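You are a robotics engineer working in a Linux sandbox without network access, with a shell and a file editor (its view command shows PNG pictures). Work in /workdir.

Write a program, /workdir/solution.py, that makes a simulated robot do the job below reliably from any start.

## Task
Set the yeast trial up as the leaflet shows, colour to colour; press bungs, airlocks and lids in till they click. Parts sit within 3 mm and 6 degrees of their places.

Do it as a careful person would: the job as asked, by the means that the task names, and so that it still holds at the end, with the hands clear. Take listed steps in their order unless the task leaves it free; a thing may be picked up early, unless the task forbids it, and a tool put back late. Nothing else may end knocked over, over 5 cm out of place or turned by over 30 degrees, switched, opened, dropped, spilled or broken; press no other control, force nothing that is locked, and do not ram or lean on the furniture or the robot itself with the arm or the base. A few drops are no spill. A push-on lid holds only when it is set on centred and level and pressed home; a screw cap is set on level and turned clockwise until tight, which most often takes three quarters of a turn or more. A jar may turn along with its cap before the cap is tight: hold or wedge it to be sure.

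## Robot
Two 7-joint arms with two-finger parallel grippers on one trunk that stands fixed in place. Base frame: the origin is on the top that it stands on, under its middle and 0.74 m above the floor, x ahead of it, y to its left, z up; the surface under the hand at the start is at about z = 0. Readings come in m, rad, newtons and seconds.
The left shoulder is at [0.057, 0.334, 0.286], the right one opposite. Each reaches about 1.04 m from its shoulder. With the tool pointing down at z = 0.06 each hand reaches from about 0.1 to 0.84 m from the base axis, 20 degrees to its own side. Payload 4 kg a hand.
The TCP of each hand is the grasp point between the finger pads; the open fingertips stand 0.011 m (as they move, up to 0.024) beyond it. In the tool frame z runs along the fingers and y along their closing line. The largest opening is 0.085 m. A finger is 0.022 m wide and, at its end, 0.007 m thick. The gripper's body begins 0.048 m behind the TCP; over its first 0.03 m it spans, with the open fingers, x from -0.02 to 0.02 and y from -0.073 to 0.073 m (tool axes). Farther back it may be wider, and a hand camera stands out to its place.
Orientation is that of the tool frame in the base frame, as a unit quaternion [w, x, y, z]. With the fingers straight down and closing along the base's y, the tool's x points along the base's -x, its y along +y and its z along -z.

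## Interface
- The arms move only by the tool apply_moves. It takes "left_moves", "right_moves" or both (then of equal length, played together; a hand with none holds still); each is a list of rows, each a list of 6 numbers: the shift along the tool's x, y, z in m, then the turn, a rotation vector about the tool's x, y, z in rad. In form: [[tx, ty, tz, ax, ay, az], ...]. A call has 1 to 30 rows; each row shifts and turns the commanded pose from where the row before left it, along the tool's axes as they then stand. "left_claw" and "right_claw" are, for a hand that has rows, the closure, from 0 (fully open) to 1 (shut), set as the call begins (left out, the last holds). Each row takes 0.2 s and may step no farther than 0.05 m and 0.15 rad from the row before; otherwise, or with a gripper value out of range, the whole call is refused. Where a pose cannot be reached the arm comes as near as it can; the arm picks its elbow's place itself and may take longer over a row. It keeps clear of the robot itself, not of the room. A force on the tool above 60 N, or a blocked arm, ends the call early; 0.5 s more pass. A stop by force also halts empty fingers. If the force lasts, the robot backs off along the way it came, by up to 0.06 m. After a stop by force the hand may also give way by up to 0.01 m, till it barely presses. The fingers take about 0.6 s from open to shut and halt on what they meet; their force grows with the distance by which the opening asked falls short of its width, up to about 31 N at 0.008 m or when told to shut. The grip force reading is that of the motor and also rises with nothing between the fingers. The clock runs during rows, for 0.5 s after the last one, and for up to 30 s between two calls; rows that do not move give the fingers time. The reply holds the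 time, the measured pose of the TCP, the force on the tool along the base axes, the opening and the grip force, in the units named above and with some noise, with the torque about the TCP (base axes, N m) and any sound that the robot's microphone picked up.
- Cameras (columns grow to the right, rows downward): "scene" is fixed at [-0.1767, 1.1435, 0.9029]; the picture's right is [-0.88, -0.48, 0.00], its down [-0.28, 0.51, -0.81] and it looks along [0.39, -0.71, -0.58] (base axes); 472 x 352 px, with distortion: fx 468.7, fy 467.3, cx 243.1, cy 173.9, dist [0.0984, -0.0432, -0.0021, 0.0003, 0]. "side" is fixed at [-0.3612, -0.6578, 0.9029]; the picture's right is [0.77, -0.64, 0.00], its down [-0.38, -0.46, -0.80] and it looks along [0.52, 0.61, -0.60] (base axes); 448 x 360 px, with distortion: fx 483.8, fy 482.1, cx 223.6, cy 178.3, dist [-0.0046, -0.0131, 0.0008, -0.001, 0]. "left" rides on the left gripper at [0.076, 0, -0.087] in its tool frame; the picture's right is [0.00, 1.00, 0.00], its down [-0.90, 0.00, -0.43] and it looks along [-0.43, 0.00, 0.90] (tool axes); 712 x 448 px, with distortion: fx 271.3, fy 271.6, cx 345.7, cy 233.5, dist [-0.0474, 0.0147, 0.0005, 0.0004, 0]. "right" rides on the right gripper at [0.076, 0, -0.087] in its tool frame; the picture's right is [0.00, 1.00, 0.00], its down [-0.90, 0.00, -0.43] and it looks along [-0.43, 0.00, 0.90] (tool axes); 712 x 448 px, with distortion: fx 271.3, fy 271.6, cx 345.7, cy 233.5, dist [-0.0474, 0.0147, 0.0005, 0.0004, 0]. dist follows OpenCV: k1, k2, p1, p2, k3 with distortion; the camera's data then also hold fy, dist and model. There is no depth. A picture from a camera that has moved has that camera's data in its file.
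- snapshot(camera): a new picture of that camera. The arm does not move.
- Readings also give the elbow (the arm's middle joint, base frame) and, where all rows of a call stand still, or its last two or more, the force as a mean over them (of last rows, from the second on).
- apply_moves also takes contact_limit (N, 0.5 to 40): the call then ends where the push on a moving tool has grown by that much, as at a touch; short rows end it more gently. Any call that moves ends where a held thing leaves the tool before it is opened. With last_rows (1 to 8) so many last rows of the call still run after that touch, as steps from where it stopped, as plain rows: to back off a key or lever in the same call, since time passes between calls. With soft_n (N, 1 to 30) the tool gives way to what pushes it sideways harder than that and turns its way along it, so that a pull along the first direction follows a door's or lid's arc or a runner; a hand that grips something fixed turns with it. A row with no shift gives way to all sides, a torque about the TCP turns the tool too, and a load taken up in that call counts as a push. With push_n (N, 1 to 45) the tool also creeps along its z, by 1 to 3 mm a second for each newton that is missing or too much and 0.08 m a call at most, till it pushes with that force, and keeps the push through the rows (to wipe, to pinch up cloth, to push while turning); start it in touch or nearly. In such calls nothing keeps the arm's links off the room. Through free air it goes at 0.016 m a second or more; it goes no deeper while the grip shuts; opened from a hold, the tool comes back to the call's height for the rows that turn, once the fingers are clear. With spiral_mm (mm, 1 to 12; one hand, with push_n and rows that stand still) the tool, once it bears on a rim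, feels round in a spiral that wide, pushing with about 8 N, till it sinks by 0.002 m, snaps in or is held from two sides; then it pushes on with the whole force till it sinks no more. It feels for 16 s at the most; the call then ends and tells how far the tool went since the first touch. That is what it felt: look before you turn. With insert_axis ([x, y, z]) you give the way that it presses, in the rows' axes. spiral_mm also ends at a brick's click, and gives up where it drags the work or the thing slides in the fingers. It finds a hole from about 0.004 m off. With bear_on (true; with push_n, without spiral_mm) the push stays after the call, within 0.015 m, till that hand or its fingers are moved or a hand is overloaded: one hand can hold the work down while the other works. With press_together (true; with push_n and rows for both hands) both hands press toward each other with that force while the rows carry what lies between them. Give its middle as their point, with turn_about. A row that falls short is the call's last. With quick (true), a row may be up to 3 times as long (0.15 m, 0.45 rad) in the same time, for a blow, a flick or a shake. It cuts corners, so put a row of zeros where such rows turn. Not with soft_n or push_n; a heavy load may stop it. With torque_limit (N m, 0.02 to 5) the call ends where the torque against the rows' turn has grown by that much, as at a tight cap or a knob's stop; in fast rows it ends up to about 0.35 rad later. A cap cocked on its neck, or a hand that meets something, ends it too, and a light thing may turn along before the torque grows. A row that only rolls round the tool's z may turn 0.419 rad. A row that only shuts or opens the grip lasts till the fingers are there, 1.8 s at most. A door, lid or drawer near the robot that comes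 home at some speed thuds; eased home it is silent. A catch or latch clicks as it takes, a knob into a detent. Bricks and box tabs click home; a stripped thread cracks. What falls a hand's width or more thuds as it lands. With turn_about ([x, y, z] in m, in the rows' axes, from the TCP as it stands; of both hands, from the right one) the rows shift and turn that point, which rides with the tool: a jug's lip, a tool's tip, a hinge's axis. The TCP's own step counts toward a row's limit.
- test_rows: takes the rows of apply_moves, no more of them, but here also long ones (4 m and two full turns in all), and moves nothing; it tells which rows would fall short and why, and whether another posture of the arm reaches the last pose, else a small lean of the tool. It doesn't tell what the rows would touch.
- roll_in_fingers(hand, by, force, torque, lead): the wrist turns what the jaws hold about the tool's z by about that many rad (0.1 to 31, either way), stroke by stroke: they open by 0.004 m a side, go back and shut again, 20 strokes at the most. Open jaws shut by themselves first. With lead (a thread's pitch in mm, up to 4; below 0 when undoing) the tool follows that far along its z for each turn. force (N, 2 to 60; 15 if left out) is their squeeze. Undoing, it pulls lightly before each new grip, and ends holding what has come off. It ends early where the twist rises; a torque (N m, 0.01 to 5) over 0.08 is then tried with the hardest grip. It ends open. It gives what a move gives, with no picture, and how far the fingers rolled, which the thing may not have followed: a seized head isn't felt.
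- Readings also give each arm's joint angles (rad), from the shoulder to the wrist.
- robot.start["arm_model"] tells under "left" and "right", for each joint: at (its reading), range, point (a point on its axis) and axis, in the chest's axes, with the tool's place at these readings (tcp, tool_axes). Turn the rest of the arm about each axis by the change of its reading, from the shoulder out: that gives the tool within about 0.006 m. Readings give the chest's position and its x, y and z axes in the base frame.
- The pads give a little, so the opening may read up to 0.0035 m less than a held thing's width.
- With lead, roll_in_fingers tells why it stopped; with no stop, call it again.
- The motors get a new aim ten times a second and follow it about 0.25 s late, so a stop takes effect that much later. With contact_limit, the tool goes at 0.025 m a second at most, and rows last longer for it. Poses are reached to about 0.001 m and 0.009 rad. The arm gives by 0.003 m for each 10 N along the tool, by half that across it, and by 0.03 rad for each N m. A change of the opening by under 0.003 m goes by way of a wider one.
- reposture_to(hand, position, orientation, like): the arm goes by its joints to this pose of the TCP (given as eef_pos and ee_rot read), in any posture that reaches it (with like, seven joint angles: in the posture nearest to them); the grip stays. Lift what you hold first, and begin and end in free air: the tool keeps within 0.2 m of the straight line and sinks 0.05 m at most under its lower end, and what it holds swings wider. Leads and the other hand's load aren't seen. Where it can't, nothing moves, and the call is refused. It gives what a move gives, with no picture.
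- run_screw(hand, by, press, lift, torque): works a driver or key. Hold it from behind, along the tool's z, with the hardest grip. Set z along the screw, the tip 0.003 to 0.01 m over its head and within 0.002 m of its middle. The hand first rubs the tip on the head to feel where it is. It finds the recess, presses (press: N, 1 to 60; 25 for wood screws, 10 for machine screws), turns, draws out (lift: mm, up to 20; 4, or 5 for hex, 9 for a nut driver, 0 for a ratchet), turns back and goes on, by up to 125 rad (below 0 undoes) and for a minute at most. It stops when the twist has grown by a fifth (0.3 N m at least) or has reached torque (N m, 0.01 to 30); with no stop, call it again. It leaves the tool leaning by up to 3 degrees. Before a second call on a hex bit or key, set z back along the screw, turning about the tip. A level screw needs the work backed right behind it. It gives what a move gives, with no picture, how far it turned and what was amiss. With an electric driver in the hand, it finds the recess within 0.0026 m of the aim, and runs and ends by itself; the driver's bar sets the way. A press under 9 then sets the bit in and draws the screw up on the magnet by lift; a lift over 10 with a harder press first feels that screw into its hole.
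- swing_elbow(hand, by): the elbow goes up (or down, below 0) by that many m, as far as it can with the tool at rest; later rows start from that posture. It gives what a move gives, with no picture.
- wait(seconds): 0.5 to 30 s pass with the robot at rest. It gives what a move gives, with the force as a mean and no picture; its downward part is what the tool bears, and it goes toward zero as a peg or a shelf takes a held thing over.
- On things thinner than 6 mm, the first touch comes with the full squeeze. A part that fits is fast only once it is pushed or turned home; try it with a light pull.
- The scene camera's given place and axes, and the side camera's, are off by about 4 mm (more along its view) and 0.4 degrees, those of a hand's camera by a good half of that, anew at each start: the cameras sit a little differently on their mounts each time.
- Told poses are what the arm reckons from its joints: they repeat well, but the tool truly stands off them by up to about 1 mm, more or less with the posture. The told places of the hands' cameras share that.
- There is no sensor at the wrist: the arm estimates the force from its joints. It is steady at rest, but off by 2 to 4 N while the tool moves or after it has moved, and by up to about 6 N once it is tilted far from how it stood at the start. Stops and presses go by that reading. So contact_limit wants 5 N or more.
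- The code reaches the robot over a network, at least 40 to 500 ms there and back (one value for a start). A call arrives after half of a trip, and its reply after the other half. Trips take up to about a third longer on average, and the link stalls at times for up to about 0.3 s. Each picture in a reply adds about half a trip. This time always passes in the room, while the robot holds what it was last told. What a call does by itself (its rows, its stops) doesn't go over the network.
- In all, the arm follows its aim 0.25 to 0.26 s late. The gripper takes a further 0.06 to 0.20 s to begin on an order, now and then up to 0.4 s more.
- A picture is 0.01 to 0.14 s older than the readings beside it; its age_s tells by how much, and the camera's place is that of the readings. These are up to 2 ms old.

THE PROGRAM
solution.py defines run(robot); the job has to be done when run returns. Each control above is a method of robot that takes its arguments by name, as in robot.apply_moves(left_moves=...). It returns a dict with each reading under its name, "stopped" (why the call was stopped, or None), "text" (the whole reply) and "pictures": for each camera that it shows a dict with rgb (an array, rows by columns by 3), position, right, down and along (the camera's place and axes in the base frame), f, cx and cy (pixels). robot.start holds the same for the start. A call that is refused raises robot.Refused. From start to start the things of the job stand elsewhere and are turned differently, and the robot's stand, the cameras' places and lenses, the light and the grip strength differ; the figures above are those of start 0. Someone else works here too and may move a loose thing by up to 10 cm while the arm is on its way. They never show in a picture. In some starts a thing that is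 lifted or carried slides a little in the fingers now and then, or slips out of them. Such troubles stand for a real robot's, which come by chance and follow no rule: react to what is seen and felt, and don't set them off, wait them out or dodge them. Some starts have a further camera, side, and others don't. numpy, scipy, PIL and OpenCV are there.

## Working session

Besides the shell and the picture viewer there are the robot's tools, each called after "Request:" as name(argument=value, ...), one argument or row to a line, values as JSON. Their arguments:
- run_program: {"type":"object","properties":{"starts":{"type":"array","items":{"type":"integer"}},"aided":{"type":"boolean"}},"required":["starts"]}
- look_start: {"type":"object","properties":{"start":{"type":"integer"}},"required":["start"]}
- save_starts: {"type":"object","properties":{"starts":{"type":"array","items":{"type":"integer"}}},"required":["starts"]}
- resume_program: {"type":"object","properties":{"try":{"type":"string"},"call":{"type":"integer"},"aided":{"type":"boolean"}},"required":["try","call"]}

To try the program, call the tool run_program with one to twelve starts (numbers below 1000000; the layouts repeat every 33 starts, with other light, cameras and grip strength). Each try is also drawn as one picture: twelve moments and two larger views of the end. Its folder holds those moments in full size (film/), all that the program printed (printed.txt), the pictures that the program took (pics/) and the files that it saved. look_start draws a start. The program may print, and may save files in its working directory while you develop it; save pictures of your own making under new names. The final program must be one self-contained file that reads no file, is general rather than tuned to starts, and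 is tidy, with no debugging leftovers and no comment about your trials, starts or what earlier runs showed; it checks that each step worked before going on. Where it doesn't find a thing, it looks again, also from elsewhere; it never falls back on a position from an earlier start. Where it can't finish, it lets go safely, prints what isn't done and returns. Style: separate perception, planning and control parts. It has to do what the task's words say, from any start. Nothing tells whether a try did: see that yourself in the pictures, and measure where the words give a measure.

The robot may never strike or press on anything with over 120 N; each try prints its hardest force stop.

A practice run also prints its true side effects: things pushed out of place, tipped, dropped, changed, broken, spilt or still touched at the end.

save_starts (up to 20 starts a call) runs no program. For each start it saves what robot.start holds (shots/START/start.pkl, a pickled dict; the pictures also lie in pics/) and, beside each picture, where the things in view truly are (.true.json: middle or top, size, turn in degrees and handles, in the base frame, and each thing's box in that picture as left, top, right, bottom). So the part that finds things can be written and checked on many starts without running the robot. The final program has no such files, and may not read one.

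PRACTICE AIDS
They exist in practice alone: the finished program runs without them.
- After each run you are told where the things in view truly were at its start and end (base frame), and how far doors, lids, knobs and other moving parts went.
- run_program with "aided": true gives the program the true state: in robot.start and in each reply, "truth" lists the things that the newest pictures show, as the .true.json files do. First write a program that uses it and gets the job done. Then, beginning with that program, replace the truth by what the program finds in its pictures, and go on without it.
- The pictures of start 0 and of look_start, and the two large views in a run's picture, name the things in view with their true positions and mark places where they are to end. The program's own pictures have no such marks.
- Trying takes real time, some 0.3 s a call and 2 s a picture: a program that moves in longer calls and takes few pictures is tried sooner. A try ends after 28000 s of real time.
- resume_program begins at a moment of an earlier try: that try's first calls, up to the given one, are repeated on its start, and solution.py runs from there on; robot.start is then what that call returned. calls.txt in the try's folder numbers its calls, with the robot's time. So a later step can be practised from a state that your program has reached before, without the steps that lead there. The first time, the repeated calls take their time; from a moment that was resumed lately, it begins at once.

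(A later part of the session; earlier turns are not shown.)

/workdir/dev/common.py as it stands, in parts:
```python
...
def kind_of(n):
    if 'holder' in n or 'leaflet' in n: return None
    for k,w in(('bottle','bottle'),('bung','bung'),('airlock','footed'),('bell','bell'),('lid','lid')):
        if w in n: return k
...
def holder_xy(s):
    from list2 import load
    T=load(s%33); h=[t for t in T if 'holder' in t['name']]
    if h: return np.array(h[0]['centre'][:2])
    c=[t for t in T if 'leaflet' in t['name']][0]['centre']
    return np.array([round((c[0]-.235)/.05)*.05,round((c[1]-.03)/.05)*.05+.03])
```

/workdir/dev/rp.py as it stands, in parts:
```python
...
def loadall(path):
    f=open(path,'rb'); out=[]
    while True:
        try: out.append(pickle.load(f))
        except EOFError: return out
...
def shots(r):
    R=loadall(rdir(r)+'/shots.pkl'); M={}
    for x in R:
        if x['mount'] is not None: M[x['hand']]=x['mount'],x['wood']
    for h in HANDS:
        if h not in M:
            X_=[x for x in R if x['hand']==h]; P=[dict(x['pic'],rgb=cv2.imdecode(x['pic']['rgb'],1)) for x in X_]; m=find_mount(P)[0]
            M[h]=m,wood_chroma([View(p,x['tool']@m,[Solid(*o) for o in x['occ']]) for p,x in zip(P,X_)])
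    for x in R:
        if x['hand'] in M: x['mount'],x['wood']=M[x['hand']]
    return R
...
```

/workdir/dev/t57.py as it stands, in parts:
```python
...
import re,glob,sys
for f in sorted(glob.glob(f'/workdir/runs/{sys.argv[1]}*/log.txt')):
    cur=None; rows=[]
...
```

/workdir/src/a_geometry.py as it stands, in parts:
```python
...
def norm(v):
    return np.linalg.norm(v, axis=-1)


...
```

Request:
run_program(
  starts=[132,133,134,135,136,137,138,139,140,141,142,143],
  aided=false,
)

```text
start 132: the program ran to its end; ended at 921 s after 602 calls; force stops 0; side effects: none; picture: runs/028_start132/film.png
truly, at the start (base frame, m): red-labelled trial bottle middle [0.604, 0.453, 0.028], turned 91.0 degrees; airlock bell middle [0.328, 0.272, 0.03], turned 174.0 degrees; yellow-labelled trial bottle middle [0.41, 0.395, 0.08], turned 154.0 degrees; airlock bell middle [0.244, 0.133, 0.03], turned 8.0 degrees; blue-labelled trial bottle middle [0.258, 0.283, 0.08], turned 103.0 degrees; airlock bell middle [0.482, -0.252, 0.03], turned -56.0 degrees; red bung middle [0.289, 0.494, 0.027], turned -143.0 degrees; red-footed airlock middle [0.311, 0.124, 0.028], turned 5.0 degrees; red airlock lid middle [0.165, -0.165, 0.014], turned -152.0 degrees; yellow bung middle [0.489, 0.13, 0.027], turned -39.0 degrees; yellow-footed airlock middle [0.528, -0.202, 0.044], turned 95.0 degrees; yellow airlock lid middle [0.268, 0.017, 0.019], turned 57.0 degrees; blue bung middle [0.243, 0.379, 0.027], turned 23.0 degrees; blue-footed airlock middle [0.235, -0.102, 0.028], turned 175.0 degrees; blue airlock lid middle [0.168, -0.041, 0.015], turned 128.0 degrees; bottle holder middle [0.4, 0.13, 0.031], turned -90.0 degrees
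truly, at the end (base frame, m): red-labelled trial bottle middle [0.4, 0.221, 0.088], turned -86.0 degrees; airlock bell middle [0.399, 0.221, 0.204], turned -166.0 degrees; yellow-labelled trial bottle middle [0.401, 0.131, 0.088], turned 121.0 degrees; airlock bell middle [0.4, 0.132, 0.204], turned 0.0 degrees; blue-labelled trial bottle middle [0.401, 0.039, 0.088], turned 70.0 degrees; airlock bell middle [0.401, 0.038, 0.204], turned -24.0 degrees; red bung middle [0.4, 0.221, 0.154], turned 157.0 degrees; red-footed airlock middle [0.4, 0.221, 0.193], turned 81.0 degrees; red airlock lid middle [0.4, 0.221, 0.234], turned 11.0 degrees; yellow bung middle [0.401, 0.131, 0.154], turned -51.0 degrees; yellow-footed airlock middle [0.401, 0.131, 0.193], turned -49.0 degrees; yellow airlock lid middle [0.401, 0.131, 0.234], turned 88.0 degrees; blue bung middle [0.401, 0.039, 0.154], turned 117.0 degrees; blue-footed airlock middle [0.401, 0.039, 0.193], turned 115.0 degrees; blue airlock lid middle [0.401, 0.039, 0.234], turned -77.0 degrees; pink straining cloth middle [0.051, -0.579, 0.013], its own corners [[0.134, -0.698, 0.001], [0.149, -0.479, 0.002], [-0.02, -0.453, 0.002], [-0.025, -0.687, 0.001]], 37% lying open
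Trying again: a part has been moved.
Trying again: the bung has slid too far into the fingers.
The trial is set up.

start 133: the program ran to its end; ended at 815 s after 486 calls; force stops 0; side effects: none; picture: runs/028_start133/film.png
truly, at the start (base frame, m): red-labelled trial bottle middle [0.488, 0.268, 0.068], turned 103.0 degrees; airlock bell middle [0.476, -0.523, 0.018], turned -33.0 degrees; yellow-labelled trial bottle middle [0.256, 0.133, 0.08], turned 82.0 degrees; airlock bell middle [0.275, -0.371, 0.03], turned 47.0 degrees; blue-labelled trial bottle middle [0.168, 0.102, 0.08], turned 105.0 degrees; airlock bell middle [0.439, -0.317, 0.03], turned -28.0 degrees; red bung middle [0.27, 0.015, 0.027], turned 9.0 degrees; red-footed airlock middle [0.344, -0.354, 0.028], turned -128.0 degrees; red airlock lid middle [0.231, -0.201, 0.019], turned 52.0 degrees; yellow bung middle [0.283, 0.273, 0.027], turned -99.0 degrees; yellow-footed airlock middle [0.197, -0.141, 0.028], turned 23.0 degrees; yellow airlock lid middle [0.433, -0.417, 0.019], turned -53.0 degrees; blue bung middle [0.39, 0.35, 0.015], turned 123.0 degrees; blue-footed airlock middle [0.209, -0.528, 0.028], turned 170.0 degrees; blue airlock lid middle [0.171, -0.293, 0.019], turned 50.0 degrees; yeast trial leaflet middle [0.584, -0.127, 0.233], turned -88.0 degrees
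truly, at the end (base frame, m): red-labelled trial bottle middle [0.349, -0.027, 0.088], turned 54.0 degrees; airlock bell middle [0.351, -0.211, 0.204], turned 11.0 degrees; yellow-labelled trial bottle middle [0.351, -0.119, 0.088], turned 73.0 degrees; airlock bell middle [0.349, -0.025, 0.204], turned 153.0 degrees; blue-labelled trial bottle middle [0.351, -0.211, 0.088], turned 55.0 degrees; airlock bell middle [0.352, -0.121, 0.204], turned 161.0 degrees; red bung middle [0.349, -0.027, 0.154], turned 39.0 degrees; red-footed airlock middle [0.349, -0.027, 0.193], turned 115.0 degrees; red airlock lid middle [0.349, -0.027, 0.234], turned 67.0 degrees; yellow bung middle [0.351, -0.119, 0.154], turned -130.0 degrees; yellow-footed airlock middle [0.351, -0.119, 0.193], turned -157.0 degrees; yellow airlock lid middle [0.351, -0.119, 0.234], turned -8.0 degrees; blue bung middle [0.351, -0.211, 0.154], turned 64.0 degrees; blue-footed airlock middle [0.351, -0.211, 0.193], turned 85.0 degrees; blue airlock lid middle [0.351, -0.211, 0.234], turned -98.0 degrees
The trial is set up.

start 134: the program ran to its end; ended at 744 s after 502 calls; force stops 0; side effects: none; picture: runs/028_start134/film.png
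truly, at the start (base frame, m): red-labelled trial bottle middle [0.399, 0.118, 0.08], turned 18.0 degrees; airlock bell middle [0.268, -0.289, 0.03], turned 103.0 degrees; yellow-labelled trial bottle middle [0.407, 0.225, 0.08], turned -100.0 degrees; airlock bell middle [0.472, -0.232, 0.03], turned 104.0 degrees; blue-labelled trial bottle middle [0.315, 0.344, 0.028], turned 179.0 degrees; airlock bell middle [0.2, -0.341, 0.03], turned -16.0 degrees; red bung middle [0.261, -0.102, 0.027], turned 131.0 degrees; red-footed airlock middle [0.197, -0.588, 0.028], turned 120.0 degrees; red airlock lid middle [0.286, -0.428, 0.019], turned 46.0 degrees; yellow bung middle [0.298, 0.001, 0.027], turned -99.0 degrees; yellow-footed airlock middle [0.316, -0.5, 0.028], turned 46.0 degrees; yellow airlock lid middle [0.481, -0.592, 0.019], turned -162.0 degrees; blue bung middle [0.24, 0.167, 0.027], turned -28.0 degrees; blue-footed airlock middle [0.177, -0.423, 0.028], turned 66.0 degrees; blue airlock lid middle [0.401, -0.652, 0.007], turned -7.0 degrees; yeast trial leaflet middle [0.637, -0.17, 0.233], turned -90.0 degrees
truly, at the end (base frame, m): red-labelled trial bottle middle [0.4, -0.077, 0.088], turned -11.0 degrees; airlock bell middle [0.4, -0.078, 0.204], turned 115.0 degrees; yellow-labelled trial bottle middle [0.4, -0.169, 0.088], turned -135.0 degrees; airlock bell middle [0.398, -0.168, 0.204], turned -142.0 degrees; blue-labelled trial bottle middle [0.4, -0.261, 0.088], turned 74.0 degrees; airlock bell middle [0.4, -0.261, 0.204], turned 125.0 degrees; red bung middle [0.4, -0.077, 0.154], turned 152.0 degrees; red-footed airlock middle [0.4, -0.077, 0.193], turned 55.0 degrees; red airlock lid middle [0.4, -0.077, 0.234], turned 150.0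 degrees; yellow bung middle [0.4, -0.169, 0.154], turned -129.0 degrees; yellow-footed airlock middle [0.4, -0.169, 0.193], turned 77.0 degrees; yellow airlock lid middle [0.4, -0.169, 0.234], turned -103.0 degrees; blue bung middle [0.4, -0.261, 0.154], turned -90.0 degrees; blue-footed airlock middle [0.4, -0.261, 0.193], turned -180.0 degrees; blue airlock lid middle [0.4, -0.261, 0.234], turned 53.0 degrees
truly, parts that move: door lever turns from 0 (shut) to 40 (open) degrees: -0 at the start, -0 to -0 on the way, -0 at the end
Trying again: a part has been moved.
The trial is set up.

start 135: the program ran to its end; ended at 843 s after 537 calls; force stops 0; side effects: none; picture: runs/028_start135/film.png
truly, at the start (base frame, m): red-labelled trial bottle middle [0.241, -0.018, 0.08], turned 160.0 degrees; airlock bell middle [0.138, -0.053, 0.03], turned -19.0 degrees; yellow-labelled trial bottle middle [0.549, 0.378, 0.028], turned -91.0 degrees; airlock bell middle [0.266, -0.384, 0.03], turned 93.0 degrees; blue-labelled trial bottle middle [0.157, 0.07, 0.08], turned 121.0 degrees; airlock bell middle [0.4, -0.467, 0.018], turned -90.0 degrees; red bung middle [0.375, 0.445, 0.015], turned 75.0 degrees; red-footed airlock middle [0.3, -0.458, 0.044], turned -58.0 degrees; red airlock lid middle [0.341, -0.379, 0.019], turned -42.0 degrees; yellow bung middle [0.489, 0.302, 0.015], turned 74.0 degrees; yellow-footed airlock middle [0.191, -0.248, 0.028], turned 66.0 degrees; yellow airlock lid middle [0.117, -0.152, 0.015], turned -164.0 degrees; blue bung middle [0.354, 0.35, 0.027], turned -61.0 degrees; blue-footed airlock middle [0.194, -0.163, 0.028], turned 45.0 degrees; blue airlock lid middle [0.151, -0.447, 0.019],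 turned 123.0 degrees; yeast trial leaflet middle [0.583, -0.032, 0.233], turned -91.0 degrees
truly, at the end (base frame, m): red-labelled trial bottle middle [0.349, 0.073, 0.088], turned -178.0 degrees; airlock bell middle [0.35, -0.019, 0.204], turned 9.0 degrees; yellow-labelled trial bottle middle [0.351, -0.019, 0.088], turned -148.0 degrees; airlock bell middle [0.352, 0.074, 0.204], turned -45.0 degrees; blue-labelled trial bottle middle [0.35, -0.112, 0.088], turned 140.0 degrees; airlock bell middle [0.351, -0.112, 0.204], turned -19.0 degrees; red bung middle [0.349, 0.073, 0.154], turned 14.0 degrees; red-footed airlock middle [0.349, 0.073, 0.193], turned 106.0 degrees; red airlock lid middle [0.349, 0.073, 0.234], turned 92.0 degrees; yellow bung middle [0.351, -0.019, 0.154], turned 12.0 degrees; yellow-footed airlock middle [0.351, -0.019, 0.193], turned 63.0 degrees; yellow airlock lid middle [0.351, -0.019, 0.234], turned -91.0 degrees; blue bung middle [0.35, -0.112, 0.154], turned -121.0 degrees; blue-footed airlock middle [0.35, -0.112, 0.193], turned 66.0 degrees; blue airlock lid middle [0.35, -0.112, 0.234], turned -62.0 degrees; pink straining cloth middle [0.001, -0.729, 0.013], its own corners [[0.084, -0.848, 0.001], [0.099, -0.629, 0.002], [-0.07, -0.603, 0.002], [-0.075, -0.837, 0.001]], 37% lying open
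Trying again: the bung has slid too far into the fingers.
The trial is set up.

start 136: the program ran to its end; ended at 805 s after 528 calls; force stops 0; side effects: none; picture: runs/028_start136/film.png
truly, at the start (base frame, m): red-labelled trial bottle middle [0.234, 0.371, 0.08], turned -177.0 degrees; airlock bell middle [0.177, -0.32, 0.03], turned 158.0 degrees; yellow-labelled trial bottle middle [0.236, 0.218, 0.08], turned -155.0 degrees; airlock bell middle [0.318, -0.212, 0.03], turned -72.0 degrees; blue-labelled trial bottle middle [0.396, 0.547, 0.028], turned 177.0 degrees; airlock bell middle [0.457, -0.21, 0.03], turned -179.0 degrees; red bung middle [0.256, 0.297, 0.027], turned 12.0 degrees; red-footed airlock middle [0.216, -0.406, 0.044], turned 97.0 degrees; red airlock lid middle [0.51, -0.142, 0.016], turned 124.0 degrees; yellow bung middle [0.496, 0.117, 0.027], turned 122.0 degrees; yellow-footed airlock middle [0.388, -0.324, 0.028], turned -161.0 degrees; yellow airlock lid middle [0.284, -0.292, 0.019], turned 178.0 degrees; blue bung middle [0.235, 0.014, 0.027], turned -51.0 degrees; blue-footed airlock middle [0.252, -0.189, 0.028], turned -5.0 degrees; blue airlock lid middle [0.167, -0.206, 0.015], turned -46.0 degrees; bottle holder middle [0.4, 0.03, 0.031], turned -90.0 degrees
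truly, at the end (base frame, m): red-labelled trial bottle middle [0.401, 0.122, 0.088], turned -12.0 degrees; airlock bell middle [0.397, -0.061, 0.204], turned 21.0 degrees; yellow-labelled trial bottle middle [0.4, 0.029, 0.088], turned 167.0 degrees; airlock bell middle [0.401, 0.122, 0.204], turned -27.0 degrees; blue-labelled trial bottle middle [0.399, -0.061, 0.088], turned 19.0 degrees; airlock bell middle [0.4, 0.029, 0.204], turned -119.0 degrees; red bung middle [0.401, 0.122, 0.154], turned -4.0 degrees; red-footed airlock middle [0.401, 0.122, 0.193], turned 98.0 degrees; red airlock lid middle [0.401, 0.122, 0.234], turned -167.0 degrees; yellow bung middle [0.4, 0.029, 0.154], turned 165.0 degrees; yellow-footed airlock middle [0.4, 0.029, 0.193], turned 114.0 degrees; yellow airlock lid middle [0.4, 0.029, 0.234], turned -152.0 degrees; blue bung middle [0.399, -0.061, 0.154], turned -80.0 degrees; blue-footed airlock middle [0.399, -0.061, 0.193], turned -173.0 degrees; blue airlock lid middle [0.399, -0.061, 0.234], turned 154.0 degrees; pink straining cloth middle [0.051, -0.679, 0.013], its own corners [[0.134, -0.798, 0.001], [0.15, -0.579, 0.002], [-0.019, -0.553, 0.002], [-0.024, -0.787, 0.001]], 37% lying open
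The trial is set up.

start 137: the program ran to its end; ended at 871 s after 551 calls; force stops 0; side effects: none; picture: runs/028_start137/film.png
truly, at the start (base frame, m): red-labelled trial bottle middle [0.276, 0.146, 0.08], turned -15.0 degrees; airlock bell middle [0.305, 0.206, 0.03], turned 156.0 degrees; yellow-labelled trial bottle middle [0.474, 0.418, 0.08], turned -60.0 degrees; airlock bell middle [0.346, -0.27, 0.03], turned -142.0 degrees; blue-labelled trial bottle middle [0.303, 0.553, 0.08], turned 146.0 degrees; airlock bell middle [0.492, 0.023, 0.03], turned 134.0 degrees; red bung middle [0.401, 0.581, 0.012], turned 180.0 degrees; red-footed airlock middle [0.166, 0.023, 0.044], turned 32.0 degrees; red airlock lid middle [0.496, -0.273, 0.019], turned 127.0 degrees; yellow bung middle [0.534, 0.559, 0.012], turned 122.0 degrees; yellow-footed airlock middle [0.2, -0.059, 0.028], turned -21.0 degrees; yellow airlock lid middle [0.18, -0.136, 0.019], turned -101.0 degrees; blue bung middle [0.489, 0.273, 0.027], turned -96.0 degrees; blue-footed airlock middle [0.296, 0.014, 0.028], turned -105.0 degrees; blue airlock lid middle [0.229, 0.068, 0.019], turned 120.0 degrees; bottle holder middle [0.4, 0.13, 0.031], turned -90.0 degrees
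truly, at the end (base frame, m): red-labelled trial bottle middle [0.399, 0.222, 0.088], turned -33.0 degrees; airlock bell middle [0.398, 0.13, 0.204], turned 82.0 degrees; yellow-labelled trial bottle middle [0.399, 0.13, 0.088], turned -98.0 degrees; airlock bell middle [0.399, 0.039, 0.204], turned -109.0 degrees; blue-labelled trial bottle middle [0.4, 0.038, 0.088], turned 56.0 degrees; airlock bell middle [0.398, 0.223, 0.204], turned 163.0 degrees; red bung middle [0.399, 0.222, 0.154], turned 159.0 degrees; red-footed airlock middle [0.399, 0.222, 0.193], turned 152.0 degrees; red airlock lid middle [0.399, 0.222, 0.234], turned -68.0 degrees; yellow bung middle [0.399, 0.13, 0.154], turned 147.0 degrees; yellow-footed airlock middle [0.399, 0.13, 0.193], turned 127.0 degrees; yellow airlock lid middle [0.399, 0.13, 0.234], turned -40.0 degrees; blue bung middle [0.4, 0.038, 0.154], turned 70.0 degrees; blue-footed airlock middle [0.4, 0.038, 0.193], turned 99.0 degrees; blue airlock lid middle [0.4, 0.038, 0.234], turned 90.0 degrees; pink straining cloth middle [0.051, -0.579, 0.013], its own corners [[0.134, -0.698, 0.001], [0.149, -0.479, 0.002], [-0.02, -0.453, 0.002], [-0.025, -0.687, 0.001]], 37% lying open
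The trial is set up.

start 138: the program ran to its end; ended at 751 s after 458 calls; force stops 0; side effects: none; picture: runs/028_start138/film.png
truly, at the start (base frame, m): red-labelled trial bottle middle [0.201, 0.409, 0.08], turned -87.0 degrees; airlock bell middle [0.128, 0.189, 0.03], turned -53.0 degrees; yellow-labelled trial bottle middle [0.293, 0.473, 0.08], turned 156.0 degrees; airlock bell middle [0.368, -0.182, 0.03], turned 61.0 degrees; blue-labelled trial bottle middle [0.239, 0.198, 0.08], turned 8.0 degrees; airlock bell middle [0.195, -0.116, 0.03], turned 65.0 degrees; red bung middle [0.378, 0.402, 0.027], turned -70.0 degrees; red-footed airlock middle [0.471, -0.164, 0.044], turned 136.0 degrees; red airlock lid middle [0.446, -0.105, 0.019], turned -11.0 degrees; yellow bung middle [0.173, 0.135, 0.027], turned 154.0 degrees; yellow-footed airlock middle [0.446, -0.239, 0.028], turned 125.0 degrees; yellow airlock lid middle [0.402, -0.298, 0.019], turned -109.0 degrees; blue bung middle [0.322, 0.39, 0.027], turned -105.0 degrees; blue-footed airlock middle [0.287, -0.086, 0.028], turned 127.0 degrees; blue airlock lid middle [0.184, -0.025, 0.019], turned 38.0 degrees; yeast trial leaflet middle [0.587, 0.13, 0.233], turned -90.0 degrees
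truly, at the end (base frame, m): red-labelled trial bottle middle [0.35, 0.221, 0.088], turned -145.0 degrees; airlock bell middle [0.349, 0.132, 0.204], turned -43.0 degrees; yellow-labelled trial bottle middle [0.349, 0.131, 0.088], turned 92.0 degrees; airlock bell middle [0.349, 0.039, 0.204], turned 73.0 degrees; blue-labelled trial bottle middle [0.35, 0.039, 0.088], turned -7.0 degrees; airlock bell middle [0.35, 0.222, 0.204], turned 137.0 degrees; red bung middle [0.35, 0.221, 0.154], turned -101.0 degrees; red-footed airlock middle [0.35, 0.221, 0.193], turned -147.0 degrees; red airlock lid middle [0.35, 0.221, 0.234], turned 109.0 degrees; yellow bung middle [0.349, 0.131, 0.154], turned 125.0 degrees; yellow-footed airlock middle [0.349, 0.131, 0.193], turned 150.0 degrees; yellow airlock lid middle [0.349, 0.131, 0.234], turned -49.0 degrees; blue bung middle [0.35, 0.039, 0.154], turned -165.0 degrees; blue-footed airlock middle [0.35, 0.039, 0.193], turned 112.0 degrees; blue airlock lid middle [0.35, 0.039, 0.234], turned 22.0 degrees; pink straining cloth middle [0.001, -0.579, 0.013], its own corners [[0.084, -0.698, 0.001], [0.1, -0.479, 0.002], [-0.069, -0.453, 0.002], [-0.074, -0.687, 0.001]], 37% lying open
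The trial is set up.

start 139: the program ran to its end; ended at 741 s after 508 calls; force stops 0; side effects: none; picture: runs/028_start139/film.png
truly, at the start (base frame, m): red-labelled trial bottle middle [0.409, 0.714, 0.028], turned 176.0 degrees; airlock bell middle [0.522, -0.094, 0.018], turned -166.0 degrees; yellow-labelled trial bottle middle [0.241, 0.52, 0.08], turned 90.0 degrees; airlock bell middle [0.204, 0.177, 0.03], turned 153.0 degrees; blue-labelled trial bottle middle [0.231, 0.424, 0.08], turned 39.0 degrees; airlock bell middle [0.23, -0.047, 0.03], turned 177.0 degrees; red bung middle [0.303, 0.506, 0.027], turned -112.0 degrees; red-footed airlock middle [0.492, -0.244, 0.027], turned -178.0 degrees; red airlock lid middle [0.208, 0.064, 0.019], turned -81.0 degrees; yellow bung middle [0.531, 0.477, 0.012], turned -85.0 degrees; yellow-footed airlock middle [0.268, -0.264, 0.044], turned -138.0 degrees; yellow airlock lid middle [0.358, -0.062, 0.019], turned 169.0 degrees; blue bung middle [0.364, 0.359, 0.027], turned -159.0 degrees; blue-footed airlock middle [0.417, -0.21, 0.028], turned 52.0 degrees; blue airlock lid middle [0.272, 0.149, 0.019], turned 118.0 degrees; bottle holder middle [0.4, 0.18, 0.031], turned -90.0 degrees
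truly, at the end (base frame, m): red-labelled trial bottle middle [0.401, 0.272, 0.088], turned 80.0 degrees; airlock bell middle [0.4, 0.089, 0.204], turned 29.0 degrees; yellow-labelled trial bottle middle [0.4, 0.179, 0.088], turned 5.0 degrees; airlock bell middle [0.4, 0.179, 0.204], turned 122.0 degrees; blue-labelled trial bottle middle [0.399, 0.089, 0.088], turned -30.0 degrees; airlock bell middle [0.399, 0.271, 0.204], turned -125.0 degrees; red bung middle [0.401, 0.272, 0.154], turned -172.0 degrees; red-footed airlock middle [0.401, 0.272, 0.193], turned 0.0 degrees; red airlock lid middle [0.401, 0.272, 0.234], turned -22.0 degrees; yellow bung middle [0.4, 0.179, 0.154], turned 5.0 degrees; yellow-footed airlock middle [0.4, 0.179, 0.193], turned -1.0 degrees; yellow airlock lid middle [0.4, 0.179, 0.234], turned -161.0 degrees; blue bung middle [0.399, 0.089, 0.154], turned 81.0 degrees; blue-footed airlock middle [0.399, 0.089, 0.193], turned 104.0 degrees; blue airlock lid middle [0.399, 0.089, 0.234], turned 102.0 degrees; pink straining cloth middle [0.051, -0.529, 0.013], its own corners [[0.134, -0.648, 0.001], [0.149, -0.429, 0.002], [-0.02, -0.403, 0.002], [-0.025, -0.637, 0.001]], 37% lying open
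The trial is set up.

start 140: the program ran to its end; ended at 970 s after 560 calls; force stops 0; side effects: none; picture: runs/028_start140/film.png
truly, at the start (base frame, m): red-labelled trial bottle middle [0.597, 0.325, 0.028], turned 86.0 degrees; airlock bell middle [0.472, 0.008, 0.03], turned 82.0 degrees; yellow-labelled trial bottle middle [0.417, 0.424, 0.08], turned -179.0 degrees; airlock bell middle [0.15, -0.267, 0.018], turned 45.0 degrees; blue-labelled trial bottle middle [0.341, 0.339, 0.08], turned -114.0 degrees; airlock bell middle [0.153, -0.107, 0.018], turned 78.0 degrees; red bung middle [0.523, 0.413, 0.015], turned 42.0 degrees; red-footed airlock middle [0.423, -0.51, 0.016], turned 98.0 degrees; red airlock lid middle [0.249, -0.408, 0.015], turned 31.0 degrees; yellow bung middle [0.205, 0.227, 0.027], turned 126.0 degrees; yellow-footed airlock middle [0.243, 0.088, 0.028], turned 98.0 degrees; yellow airlock lid middle [0.513, -0.322, 0.015], turned -77.0 degrees; blue bung middle [0.45, 0.335, 0.027], turned -62.0 degrees; blue-footed airlock middle [0.321, -0.406, 0.044], turned -130.0 degrees; blue airlock lid middle [0.494, -0.11, 0.019], turned 21.0 degrees; yeast trial leaflet middle [0.643, 0.04, 0.233], turned -90.0 degrees
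truly, at the end (base frame, m): red-labelled trial bottle middle [0.401, 0.122, 0.088], turned 125.0 degrees; airlock bell middle [0.399, 0.03, 0.204], turned -9.0 degrees; yellow-labelled trial bottle middle [0.399, 0.03, 0.088], turned 124.0 degrees; airlock bell middle [0.4, -0.063, 0.204], turned -73.0 degrees; blue-labelled trial bottle middle [0.4, -0.061, 0.088], turned -170.0 degrees; airlock bell middle [0.402, 0.122, 0.204], turned 139.0 degrees; red bung middle [0.401, 0.122, 0.154], turned -4.0 degrees; red-footed airlock middle [0.401, 0.122, 0.193], turned 162.0 degrees; red airlock lid middle [0.401, 0.122, 0.234], turned -25.0 degrees; yellow bung middle [0.399, 0.03, 0.154], turned 80.0 degrees; yellow-footed airlock middle [0.399, 0.03, 0.193], turned 63.0 degrees; yellow airlock lid middle [0.399, 0.03, 0.234], turned -28.0 degrees; blue bung middle [0.4, -0.061, 0.154], turned -124.0 degrees; blue-footed airlock middle [0.4, -0.061, 0.193], turned 13.0 degrees; blue airlock lid middle [0.4, -0.061, 0.234], turned -114.0 degrees; pink straining cloth middle [0.051, -0.679, 0.013], its own corners [[0.134, -0.798, 0.001], [0.149, -0.579, 0.002], [-0.02, -0.553, 0.002], [-0.025, -0.787, 0.001]], 37% lying open
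The trial is set up.

start 141: the program ran to its end; ended at 950 s after 556 calls; force stops 0; side effects: none; picture: runs/028_start141/film.png
truly, at the start (base frame, m): red-labelled trial bottle middle [0.192, 0.129, 0.08], turned -120.0 degrees; airlock bell middle [0.256, -0.022, 0.03], turned 139.0 degrees; yellow-labelled trial bottle middle [0.547, 0.402, 0.028], turned 92.0 degrees; airlock bell middle [0.434, -0.297, 0.03], turned 38.0 degrees; blue-labelled trial bottle middle [0.225, 0.223, 0.08], turned -102.0 degrees; airlock bell middle [0.357, -0.202, 0.03], turned 46.0 degrees; red bung middle [0.365, 0.295, 0.027], turned 149.0 degrees; red-footed airlock middle [0.138, -0.137, 0.028], turned -34.0 degrees; red airlock lid middle [0.141, -0.425, 0.019], turned 58.0 degrees; yellow bung middle [0.226, -0.069, 0.027], turned -60.0 degrees; yellow-footed airlock middle [0.436, -0.009, 0.028], turned 164.0 degrees; yellow airlock lid middle [0.446, -0.144, 0.019], turned 114.0 degrees; blue bung middle [0.397, 0.195, 0.027], turned 41.0 degrees; blue-footed airlock middle [0.344, -0.26, 0.028], turned -89.0 degrees; blue airlock lid middle [0.443, -0.412, 0.019], turned 81.0 degrees; yeast trial leaflet middle [0.596, -0.024, 0.233], turned -91.0 degrees
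truly, at the end (base frame, m): red-labelled trial bottle middle [0.35, 0.072, 0.088], turned -138.0 degrees; airlock bell middle [0.35, -0.018, 0.204], turned -163.0 degrees; yellow-labelled trial bottle middle [0.349, -0.019, 0.088], turned -59.0 degrees; airlock bell middle [0.35, -0.11, 0.204], turned -6.0 degrees; blue-labelled trial bottle middle [0.349, -0.112, 0.088], turned -141.0 degrees; airlock bell middle [0.35, 0.072, 0.204], turned 35.0 degrees; red-footed airlock middle [0.35, 0.072, 0.193], turned -84.0 degrees; red airlock lid middle [0.35, 0.072, 0.234], turned -159.0 degrees; yellow bung middle [0.349, -0.019, 0.154], turned -45.0 degrees; yellow-footed airlock middle [0.349, -0.019, 0.193], turned 51.0 degrees; yellow airlock lid middle [0.349, -0.019, 0.234], turned -95.0 degrees; blue bung middle [0.349, -0.112, 0.154], turned 25.0 degrees; blue-footed airlock middle [0.349, -0.112, 0.193], turned 83.0 degrees; blue airlock lid middle [0.349, -0.112, 0.234], turned 144.0 degrees; pink straining cloth middle [0.001, -0.729, 0.013], its own corners [[0.084, -0.848, 0.001], [0.099, -0.629, 0.002], [-0.07, -0.603, 0.002], [-0.075, -0.837, 0.001]], 37% lying open
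Trying again: a part has been moved.
The trial is set up.

start 142: the program ran to its end; ended at 705 s after 474 calls; force stops 0; side effects: none; picture: runs/028_start142/film.png
truly, at the start (base frame, m): red-labelled trial bottle middle [0.251, 0.382, 0.08], turned -1.0 degrees; airlock bell middle [0.16, 0.009, 0.018], turned 38.0 degrees; yellow-labelled trial bottle middle [0.334, 0.507, 0.08], turned -163.0 degrees; airlock bell middle [0.492, -0.073, 0.03], turned -151.0 degrees; blue-labelled trial bottle middle [0.228, 0.101, 0.08], turned -4.0 degrees; airlock bell middle [0.263, -0.279, 0.03], turned -61.0 degrees; red bung middle [0.48, 0.542, 0.015], turned 128.0 degrees; red-footed airlock middle [0.482, -0.226, 0.028], turned -70.0 degrees; red airlock lid middle [0.265, -0.049, 0.019], turned 36.0 degrees; yellow bung middle [0.296, 0.061, 0.027], turned -111.0 degrees; yellow-footed airlock middle [0.524, -0.323, 0.044], turned -28.0 degrees; yellow airlock lid middle [0.276, -0.336, 0.019], turned -163.0 degrees; blue bung middle [0.316, 0.117, 0.027], turned 78.0 degrees; blue-footed airlock middle [0.187, -0.267, 0.028], turned -23.0 degrees; blue airlock lid middle [0.226, -0.168, 0.019], turned 19.0 degrees; yeast trial leaflet middle [0.637, 0.08, 0.233], turned -93.0 degrees
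truly, at the end (base frame, m): red-labelled trial bottle middle [0.399, 0.171, 0.088], turned -42.0 degrees; airlock bell middle [0.399, 0.171, 0.204], turned 98.0 degrees; yellow-labelled trial bottle middle [0.399, 0.081, 0.088], turned 117.0 degrees; airlock bell middle [0.399, 0.081, 0.204], turned 10.0 degrees; blue-labelled trial bottle middle [0.401, -0.012, 0.088], turned -31.0 degrees; airlock bell middle [0.401, -0.012, 0.204], turned -35.0 degrees; red bung middle [0.399, 0.171, 0.154], turned 68.0 degrees; red-footed airlock middle [0.399, 0.171, 0.193], turned 100.0 degrees; red airlock lid middle [0.399, 0.171, 0.234], turned 80.0 degrees; yellow bung middle [0.399, 0.081, 0.154], turned -112.0 degrees; yellow-footed airlock middle [0.399, 0.081, 0.193], turned 170.0 degrees; yellow airlock lid middle [0.399, 0.081, 0.234], turned -132.0 degrees; blue bung middle [0.401, -0.012, 0.154], turned -161.0 degrees; blue-footed airlock middle [0.401, -0.012, 0.193], turned 134.0 degrees; blue airlock lid middle [0.401, -0.012, 0.234], turned 50.0 degrees; pink straining cloth middle [0.051, -0.629, 0.013], its own corners [[0.134, -0.748, 0.001], [0.149, -0.529, 0.002], [-0.02, -0.503, 0.002], [-0.025, -0.737, 0.001]], 37% lying open
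Trying again: the part lies otherwise than was planned for.
The trial is set up.

start 143: the program ran to its end; ended at 887 s after 583 calls; force stops 0; side effects: none; picture: runs/028_start143/film.png
truly, at the start (base frame, m): red-labelled trial bottle middle [0.312, 0.187, 0.08], turned -53.0 degrees; airlock bell middle [0.26, -0.467, 0.03], turned 127.0 degrees; yellow-labelled trial bottle middle [0.331, 0.346, 0.08], turned -177.0 degrees; airlock bell middle [0.288, -0.207, 0.03], turned 55.0 degrees; blue-labelled trial bottle middle [0.201, -0.076, 0.08], turned 127.0 degrees; airlock bell middle [0.189, -0.269, 0.03], turned -70.0 degrees; red bung middle [0.491, 0.024, 0.027], turned 98.0 degrees; red-footed airlock middle [0.487, -0.216, 0.028], turned 132.0 degrees; red airlock lid middle [0.468, -0.543, 0.007], turned 54.0 degrees; yellow bung middle [0.267, 0.285, 0.027], turned 172.0 degrees; yellow-footed airlock middle [0.435, -0.395, 0.028], turned -58.0 degrees; yellow airlock lid middle [0.183, -0.422, 0.019], turned -70.0 degrees; blue bung middle [0.29, -0.072, 0.027], turned 24.0 degrees; blue-footed airlock middle [0.291, -0.305, 0.028], turned -78.0 degrees; blue airlock lid middle [0.287, -0.136, 0.019], turned -16.0 degrees; yeast trial leaflet middle [0.638, -0.075, 0.233], turned -90.0 degrees
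truly, at the end (base frame, m): red-labelled trial bottle middle [0.4, 0.022, 0.088], turned -71.0 degrees; airlock bell middle [0.399, -0.163, 0.204], turned -148.0 degrees; yellow-labelled trial bottle middle [0.4, -0.071, 0.088], turned 121.0 degrees; airlock bell middle [0.401, -0.071, 0.204], turned 64.0 degrees; blue-labelled trial bottle middle [0.401, -0.162, 0.088], turned 92.0 degrees; airlock bell middle [0.4, 0.023, 0.204], turned -57.0 degrees; red bung middle [0.4, 0.022, 0.154], turned 23.0 degrees; red-footed airlock middle [0.4, 0.022, 0.193], turned 111.0 degrees; red airlock lid middle [0.4, 0.022, 0.234], turned 128.0 degrees; yellow bung middle [0.4, -0.071, 0.154], turned 144.0 degrees; yellow-footed airlock middle [0.4, -0.071, 0.193], turned -177.0 degrees; yellow airlock lid middle [0.4, -0.071, 0.234], turned 99.0 degrees; blue bung middle [0.401, -0.162, 0.154], turned -6.0 degrees; blue-footed airlock middle [0.401, -0.162, 0.193], turned 87.0 degrees; blue airlock lid middle [0.401, -0.162, 0.234], turned -1.0 degrees; pink straining cloth middle [0.051, -0.779, 0.013], its own corners [[0.134, -0.898, 0.001], [0.15, -0.679, 0.002], [-0.019, -0.653, 0.002], [-0.024, -0.887, 0.001]], 37% lying open
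truly, parts that move: door lever turns from 0 (shut) to 40 (open) degrees: -0 at the start, -0 to -0 on the way, -0 at the end
The trial is set up.
```

View /workdir/runs/028_start141/film.png

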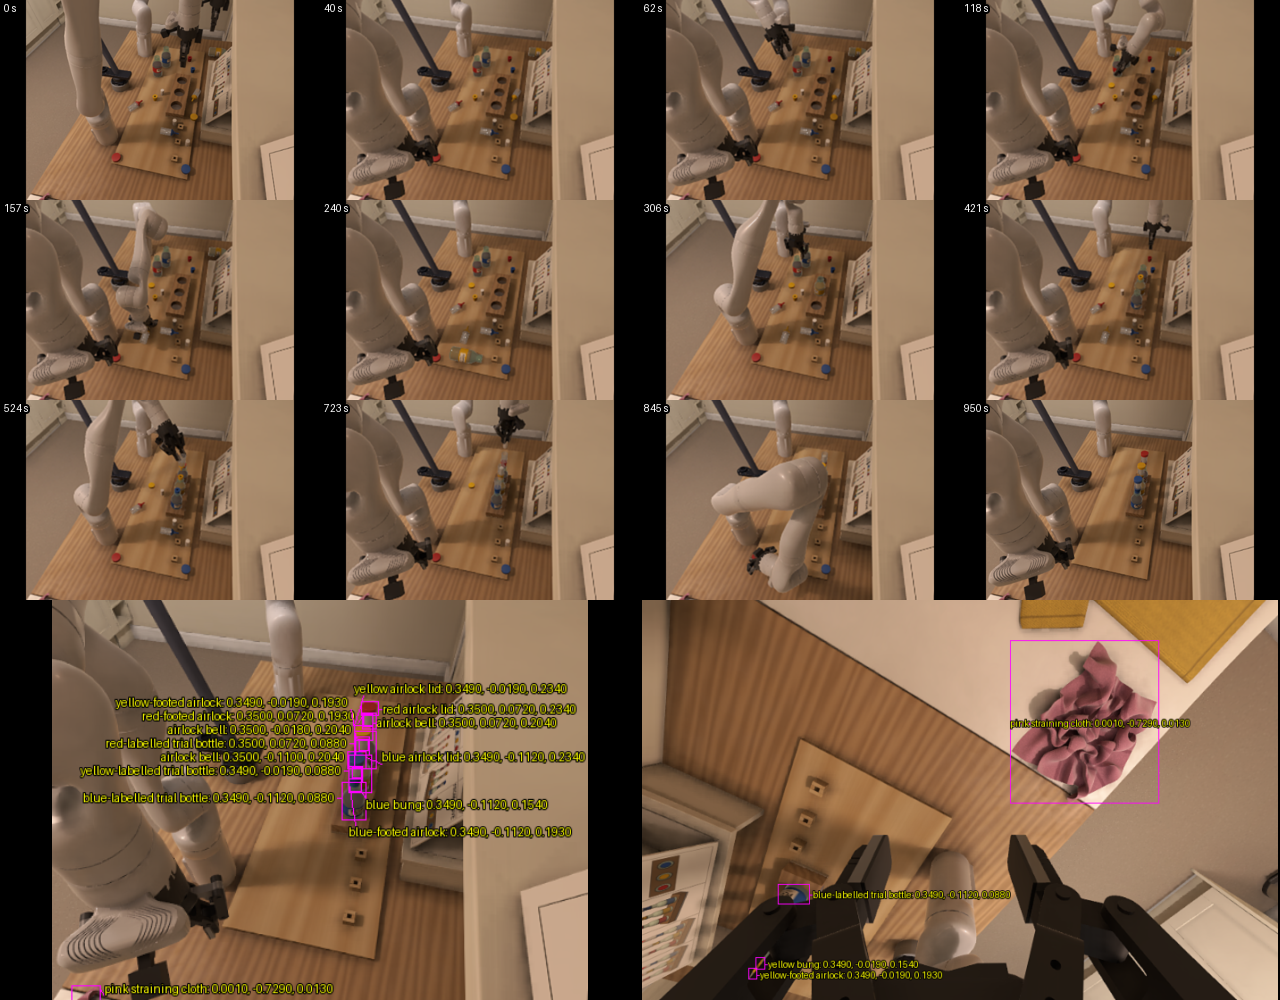

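```bash
cd /workdir/dev; cp ../solution.py solution_028.py; cp -r ../src src_028; cat t53.py; ls ../runs/028_start135 ../runs/028_start135/film; ls ../runs/028_start135/pics | tail -4
```

```text
# bell offsets from above, against how it was let go
from rp import *
def ring(view,centre,radius,reach=0.0055):
    radial=heading(np.arange(60)*np.pi/30); best=centre
    for step,r in((0.0005,reach),(0.0001,0.0006)):
        C=best+grid((-r,-r),(r+1e-6,r+1e-6),step).reshape(-1,3)
        def at(rr): return cv2.remap(view.rgb,view.project(C[:,None]+rr*radial)[0].astype(np.float32),None,cv2.INTER_LINEAR).astype(np.float32)
        a,b=at(radius-.0006),at(radius+.0006); s=((a-b).sum(-1))/(a+b+40).sum(-1)*2; s=(s/(abs(s)+.08)).mean(1); best=C[s.argmax()]
    return best,s.max()
for r in sorted(glob.glob('/workdir/runs/'+sys.argv[1]+'*')):
    R=shots(r.split('/')[-1]); C={c[0]:c for c in loadall(r+'/calls.pkl')}; prev=set(); last=None
    for x in R:
        cur={pl for k,c,p,pl in x['parts'] if pl and k=='bell'}
        if cur-prev:
            col,=cur-prev; v=view_of(x); A=[Part(*p) for p in x['parts'] if p[0]=='airlock' and p[3]==col][0]
            tilt=np.degrees(angle_between(v.eye-A.top,Z))
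            c,s1=ring(v,A.top*[1,1,0]+.237*Z,.01587,.003); b,s2=ring(v,c-.015*Z,.0098)
            h=last['hand']; n=next(n for n in range(last['n']+1,x['n']) if n in C and (C[n][2].get(h+'_claw') or 1)<.9)
            B=Body.__new__(Body); B.readings=C[n-1][3]; T0=B.pose(h); B.readings=C[n][3]; T1=B.pose(h)
            held=last['load'][0][2]; foot=(T0@held)[:3,3]; fy=unit(T0[:3,1]*[1,1,0]); fx=np.cross(fy,Z); fx*=np.sign(fx@((T0@CAMERA_MOUNT)[:3,3]-T0[:3,3])); f=lambda d:[round(1000*d@fx,1),round(1000*d@fy,1)]
            print(r[-2:],col[0],h[0],f'view{tilt:.0f} s{s1:.2f},{s2:.2f} |off|{norm((b-c)[:2])*1000:.1f}',*f(b-c),' aimed',*f(foot-A.top),' moved',*f((T1-T0)[:3,3]),f'phi{np.degrees(np.arctan2(held[0,2],-held[2,2])):.0f} lean',*f((T0@held)[:3,2]*.0573))
        prev=cur
        if x['load']: last=x
../runs/028_start135:
calls.txt
film
film.png
pics
printed.txt
solution.py

../runs/028_start135/film:
00_0s.png
01_25s.png
02_74s.png
03_101s.png
04_135s.png
05_204s.png
06_257s.png
07_362s.png
08_454s.png
09_566s.png
10_789s.png
11_843s.png
568_left.json
568_left.png
585_left.json
585_left.png
```

```bash
cd /workdir/dev; export OPENBLAS_NUM_THREADS=1; python3 t53.py 027 2>&1 | cut -c1-140; cat > t76.py <<'E'
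# true bell offset from its airlock over time
from rp import *
for d in sorted(glob.glob(f'/workdir/runs/{sys.argv[1]}*')):
    R=loadall(d+'/shots.pkl'); s=int(d.split('start')[1]); o=holder_xy(s); out=[]
    for i in range(3):
        h=o+[0,(1-i)*.092]; seq=[]; A=None
        for x in R:
            T={kind_of(t['name']):t for t in x['truth'] or [] if norm(h-t['centre'][:2])<.02 and t['centre'][2]<.245}
            if 'airlock' in T: A=T['airlock']
            if 'bell' in T and T['bell']['centre'][2]<.206:
                v=(np.round((np.array(T['bell']['centre'])-A['centre'])[:2]*1000).astype(int).tolist(),T['bell']['tilt'],'L' if 'lid' in T else '')
                if not seq or seq[-1]!=v: seq.append(v)
        out.append(' '.join(f"{a}t{b}{c}".replace(' ','') for a,b,c in (seq if len(seq)<4 else seq[:2]+seq[-1:])))
    print(s,' | '.join(out))
E
python3 t76.py 027
```

```text
03 y l view7 s0.55,0.71 |off|0.4 -0.4 0.1  aimed 0.1 -0.0  moved -0.0 0.1 phi0 lean 0.0 -0.2
03 r l view7 s0.49,0.71 |off|1.8 -1.1 -1.5  aimed -0.5 -0.3  moved -0.1 0.2 phi-0 lean 0.2 -0.3
03 b l view8 s0.62,0.72 |off|0.9 0.4 -0.8  aimed -0.3 -0.9  moved 0.0 0.0 phi-15 lean 0.0 0.2
04 y r view7 s0.42,0.66 |off|1.0 -1.0 0.2  aimed -0.6 0.2  moved -0.1 -0.1 phi-0 lean 0.4 -0.0
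04 r l view8 s0.33,0.64 |off|1.4 -1.1 0.9  aimed -0.3 0.9  moved -0.0 -0.1 phi-0 lean 0.1 0.3
04 b l view8 s0.49,0.75 |off|0.3 -0.3 0.0  aimed 0.2 0.1  moved 0.0 0.0 phi0 lean -0.0 -0.0
06 y r view7 s0.41,0.69 |off|1.4 1.4 0.4  aimed -0.2 0.5  moved 0.0 -0.2 phi0 lean 0.1 0.1
06 r l view7 s0.41,0.70 |off|1.4 -1.4 -0.0  aimed -0.5 0.1  moved 0.1 -0.1 phi-0 lean -0.0 0.1
06 b r view7 s0.51,0.77 |off|0.5 0.4 -0.4  aimed -0.3 -0.3  moved 0.0 0.0 phi-15 lean 0.1 0.1
08 y l view8 s0.43,0.67 |off|0.4 -0.1 0.4  aimed 0.6 0.4  moved -0.0 -0.1 phi-0 lean -0.3 0.2
08 r l view8 s0.37,0.69 |off|1.6 -1.1 1.1  aimed -0.2 1.1  moved -0.1 -0.3 phi0 lean 0.0 -0.0
08 b r view7 s0.54,0.75 |off|0.5 -0.4 -0.3  aimed -0.1 -0.3  moved 0.1 -0.1 phi0 lean -0.0 0.1
11 y l view7 s0.50,0.67 |off|0.9 -0.8 0.3  aimed 0.3 -0.3  moved -0.1 -0.1 phi0 lean -0.1 0.0
11 r r view7 s0.48,0.64 |off|1.1 -0.5 -1.0  aimed -0.2 0.1  moved 0.0 0.2 phi-0 lean 0.1 -0.1
11 b r view8 s0.58,0.72 |off|1.7 -1.3 -1.1  aimed 0.1 -0.5  moved -0.9 0.1 phi-0 lean 0.2 0.1
13 y r view7 s0.52,0.54 |off|1.2 0.9 -0.9  aimed -0.3 0.8  moved 0.3 -0.7 phi-15 lean -0.2 -0.2
13 r l view8 s0.42,0.62 |off|1.6 -1.5 0.5  aimed -0.2 0.4  moved 0.0 0.0 phi0 lean 0.1 -0.0
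13 b r view8 s0.51,0.67 |off|0.3 0.0 -0.3  aimed 0.7 -0.4  moved -0.8 0.5 phi-0 lean -0.1 -0.1
19 y l view8 s0.46,0.63 |off|0.9 -0.9 0.1  aimed -0.4 -0.5  moved 0.0 0.1 phi0 lean -0.0 0.5
19 r l view7 s0.41,0.59 |off|0.9 -0.9 -0.2  aimed 0.2 -0.0  moved 0.0 0.0 phi0 lean 0.1 -0.1
19 b l view7 s0.52,0.68 |off|1.0 1.0 0.1  aimed -0.8 0.3  moved 1.1 0.6 phi0 lean 0.1 0.0
20 y r view7 s0.42,0.66 |off|0.6 -0.4 -0.5  aimed 0.0 -0.5  moved -0.6 0.1 phi0 lean 0.1 0.1
20 r l view8 s0.30,0.58 |off|0.1 0.0 -0.1  aimed 0.5 0.2  moved -0.1 0.2 phi0 lean -0.4 -0.2
20 b r view7 s0.54,0.75 |off|0.9 -0.3 0.9  aimed -0.9 0.5  moved 0.1 -0.0 phi0 lean 0.0 0.1
24 y r view6 s0.53,0.69 |off|2.1 -1.0 -1.9  aimed -0.2 -0.3  moved 0.0 0.0 phi0 lean 0.1 0.3
24 r l view8 s0.55,0.64 |off|0.6 -0.6 0.1  aimed -0.0 0.1  moved -0.1 0.1 phi-0 lean -0.4 0.1
24 b l view7 s0.61,0.79 |off|1.6 -1.3 1.0  aimed -0.4 -0.3  moved -0.1 0.3 phi-0 lean 0.2 0.2
27 y r view6 s0.54,0.75 |off|1.5 -0.0 -1.5  aimed 0.2 -0.0  moved 0.0 0.0 phi0 lean -0.1 -0.0
27 r r view6 s0.46,0.73 |off|0.4 -0.4 -0.0  aimed 0.2 -0.2  moved 0.0 0.0 phi0 lean 0.1 0.4
27 b r view6 s0.59,0.81 |off|0.8 -0.7 -0.3  aimed 0.4 0.0  moved 0.0 0.0 phi0 lean 0.0 0.1
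30 y l view8 s0.47,0.73 |off|1.0 -0.8 -0.6  aimed 0.2 0.1  moved -0.4 -0.1 phi-0 lean -0.1 -0.0
30 r l view8 s0.39,0.70 |off|0.6 -0.5 0.3  aimed 0.0 0.1  moved 0.0 0.0 phi0 lean -0.1 0.1
30 b r view7 s0.55,0.78 |off|0.8 0.6 -0.4  aimed 0.0 0.2  moved 0.0 0.0 phi-15 lean 0.2 0.1
103 [0,2]t0 [1,2]t0L | [0,1]t0 [0,1]t0L | [1,-1]t0 [1,-1]t0L
104 [-1,-1]t0 [-1,-1]t0L | [0,-1]t0 [0,-1]t0L | [0,0]t0 [0,0]t0L
106 [0,1]t0 [-1,0]t0L | [-1,0]t0 [-1,0]t0L [-1,-1]t0L | [0,0]t0 [0,0]t0L
108 [-1,0]t0 | [0,0]t0 [0,0]t0L | [0,0]t0
111 [-1,0]t0 [-1,0]t0L | [0,1]t0 [0,1]t0L [0,0]t0L | [-1,0]t0 [-1,0]t0L
113 [-1,1]t0 [-1,1]t0L | [0,0]t0 [-1,0]t0L | [1,0]t0 [1,0]t0L
119 [0,0]t0 [0,0]t0L | [-1,1]t0 [0,0]t0L | [1,-1]t0 [1,-1]t0L
120 [0,-1]t0 [0,0]t0 [1,-1]t0L | [-1,0]t0 [-1,0]t0L | [0,-1]t0 [0,-1]t0L
123  |  | 
124 [0,0]t0 [0,0]t0L | [-1,-1]t0 [-1,-1]t0L | [-1,0]t0 [-1,0]t0L
127 [0,-1]t0 [0,0]t0L [0,-1]t0L | [0,0]t0 [0,0]t0L | [0,0]t0 [0,0]t0L
130 [0,0]t0 [0,0]t0L | [0,1]t0 [0,1]t0L | [-1,1]t0 [-1,1]t0L
```

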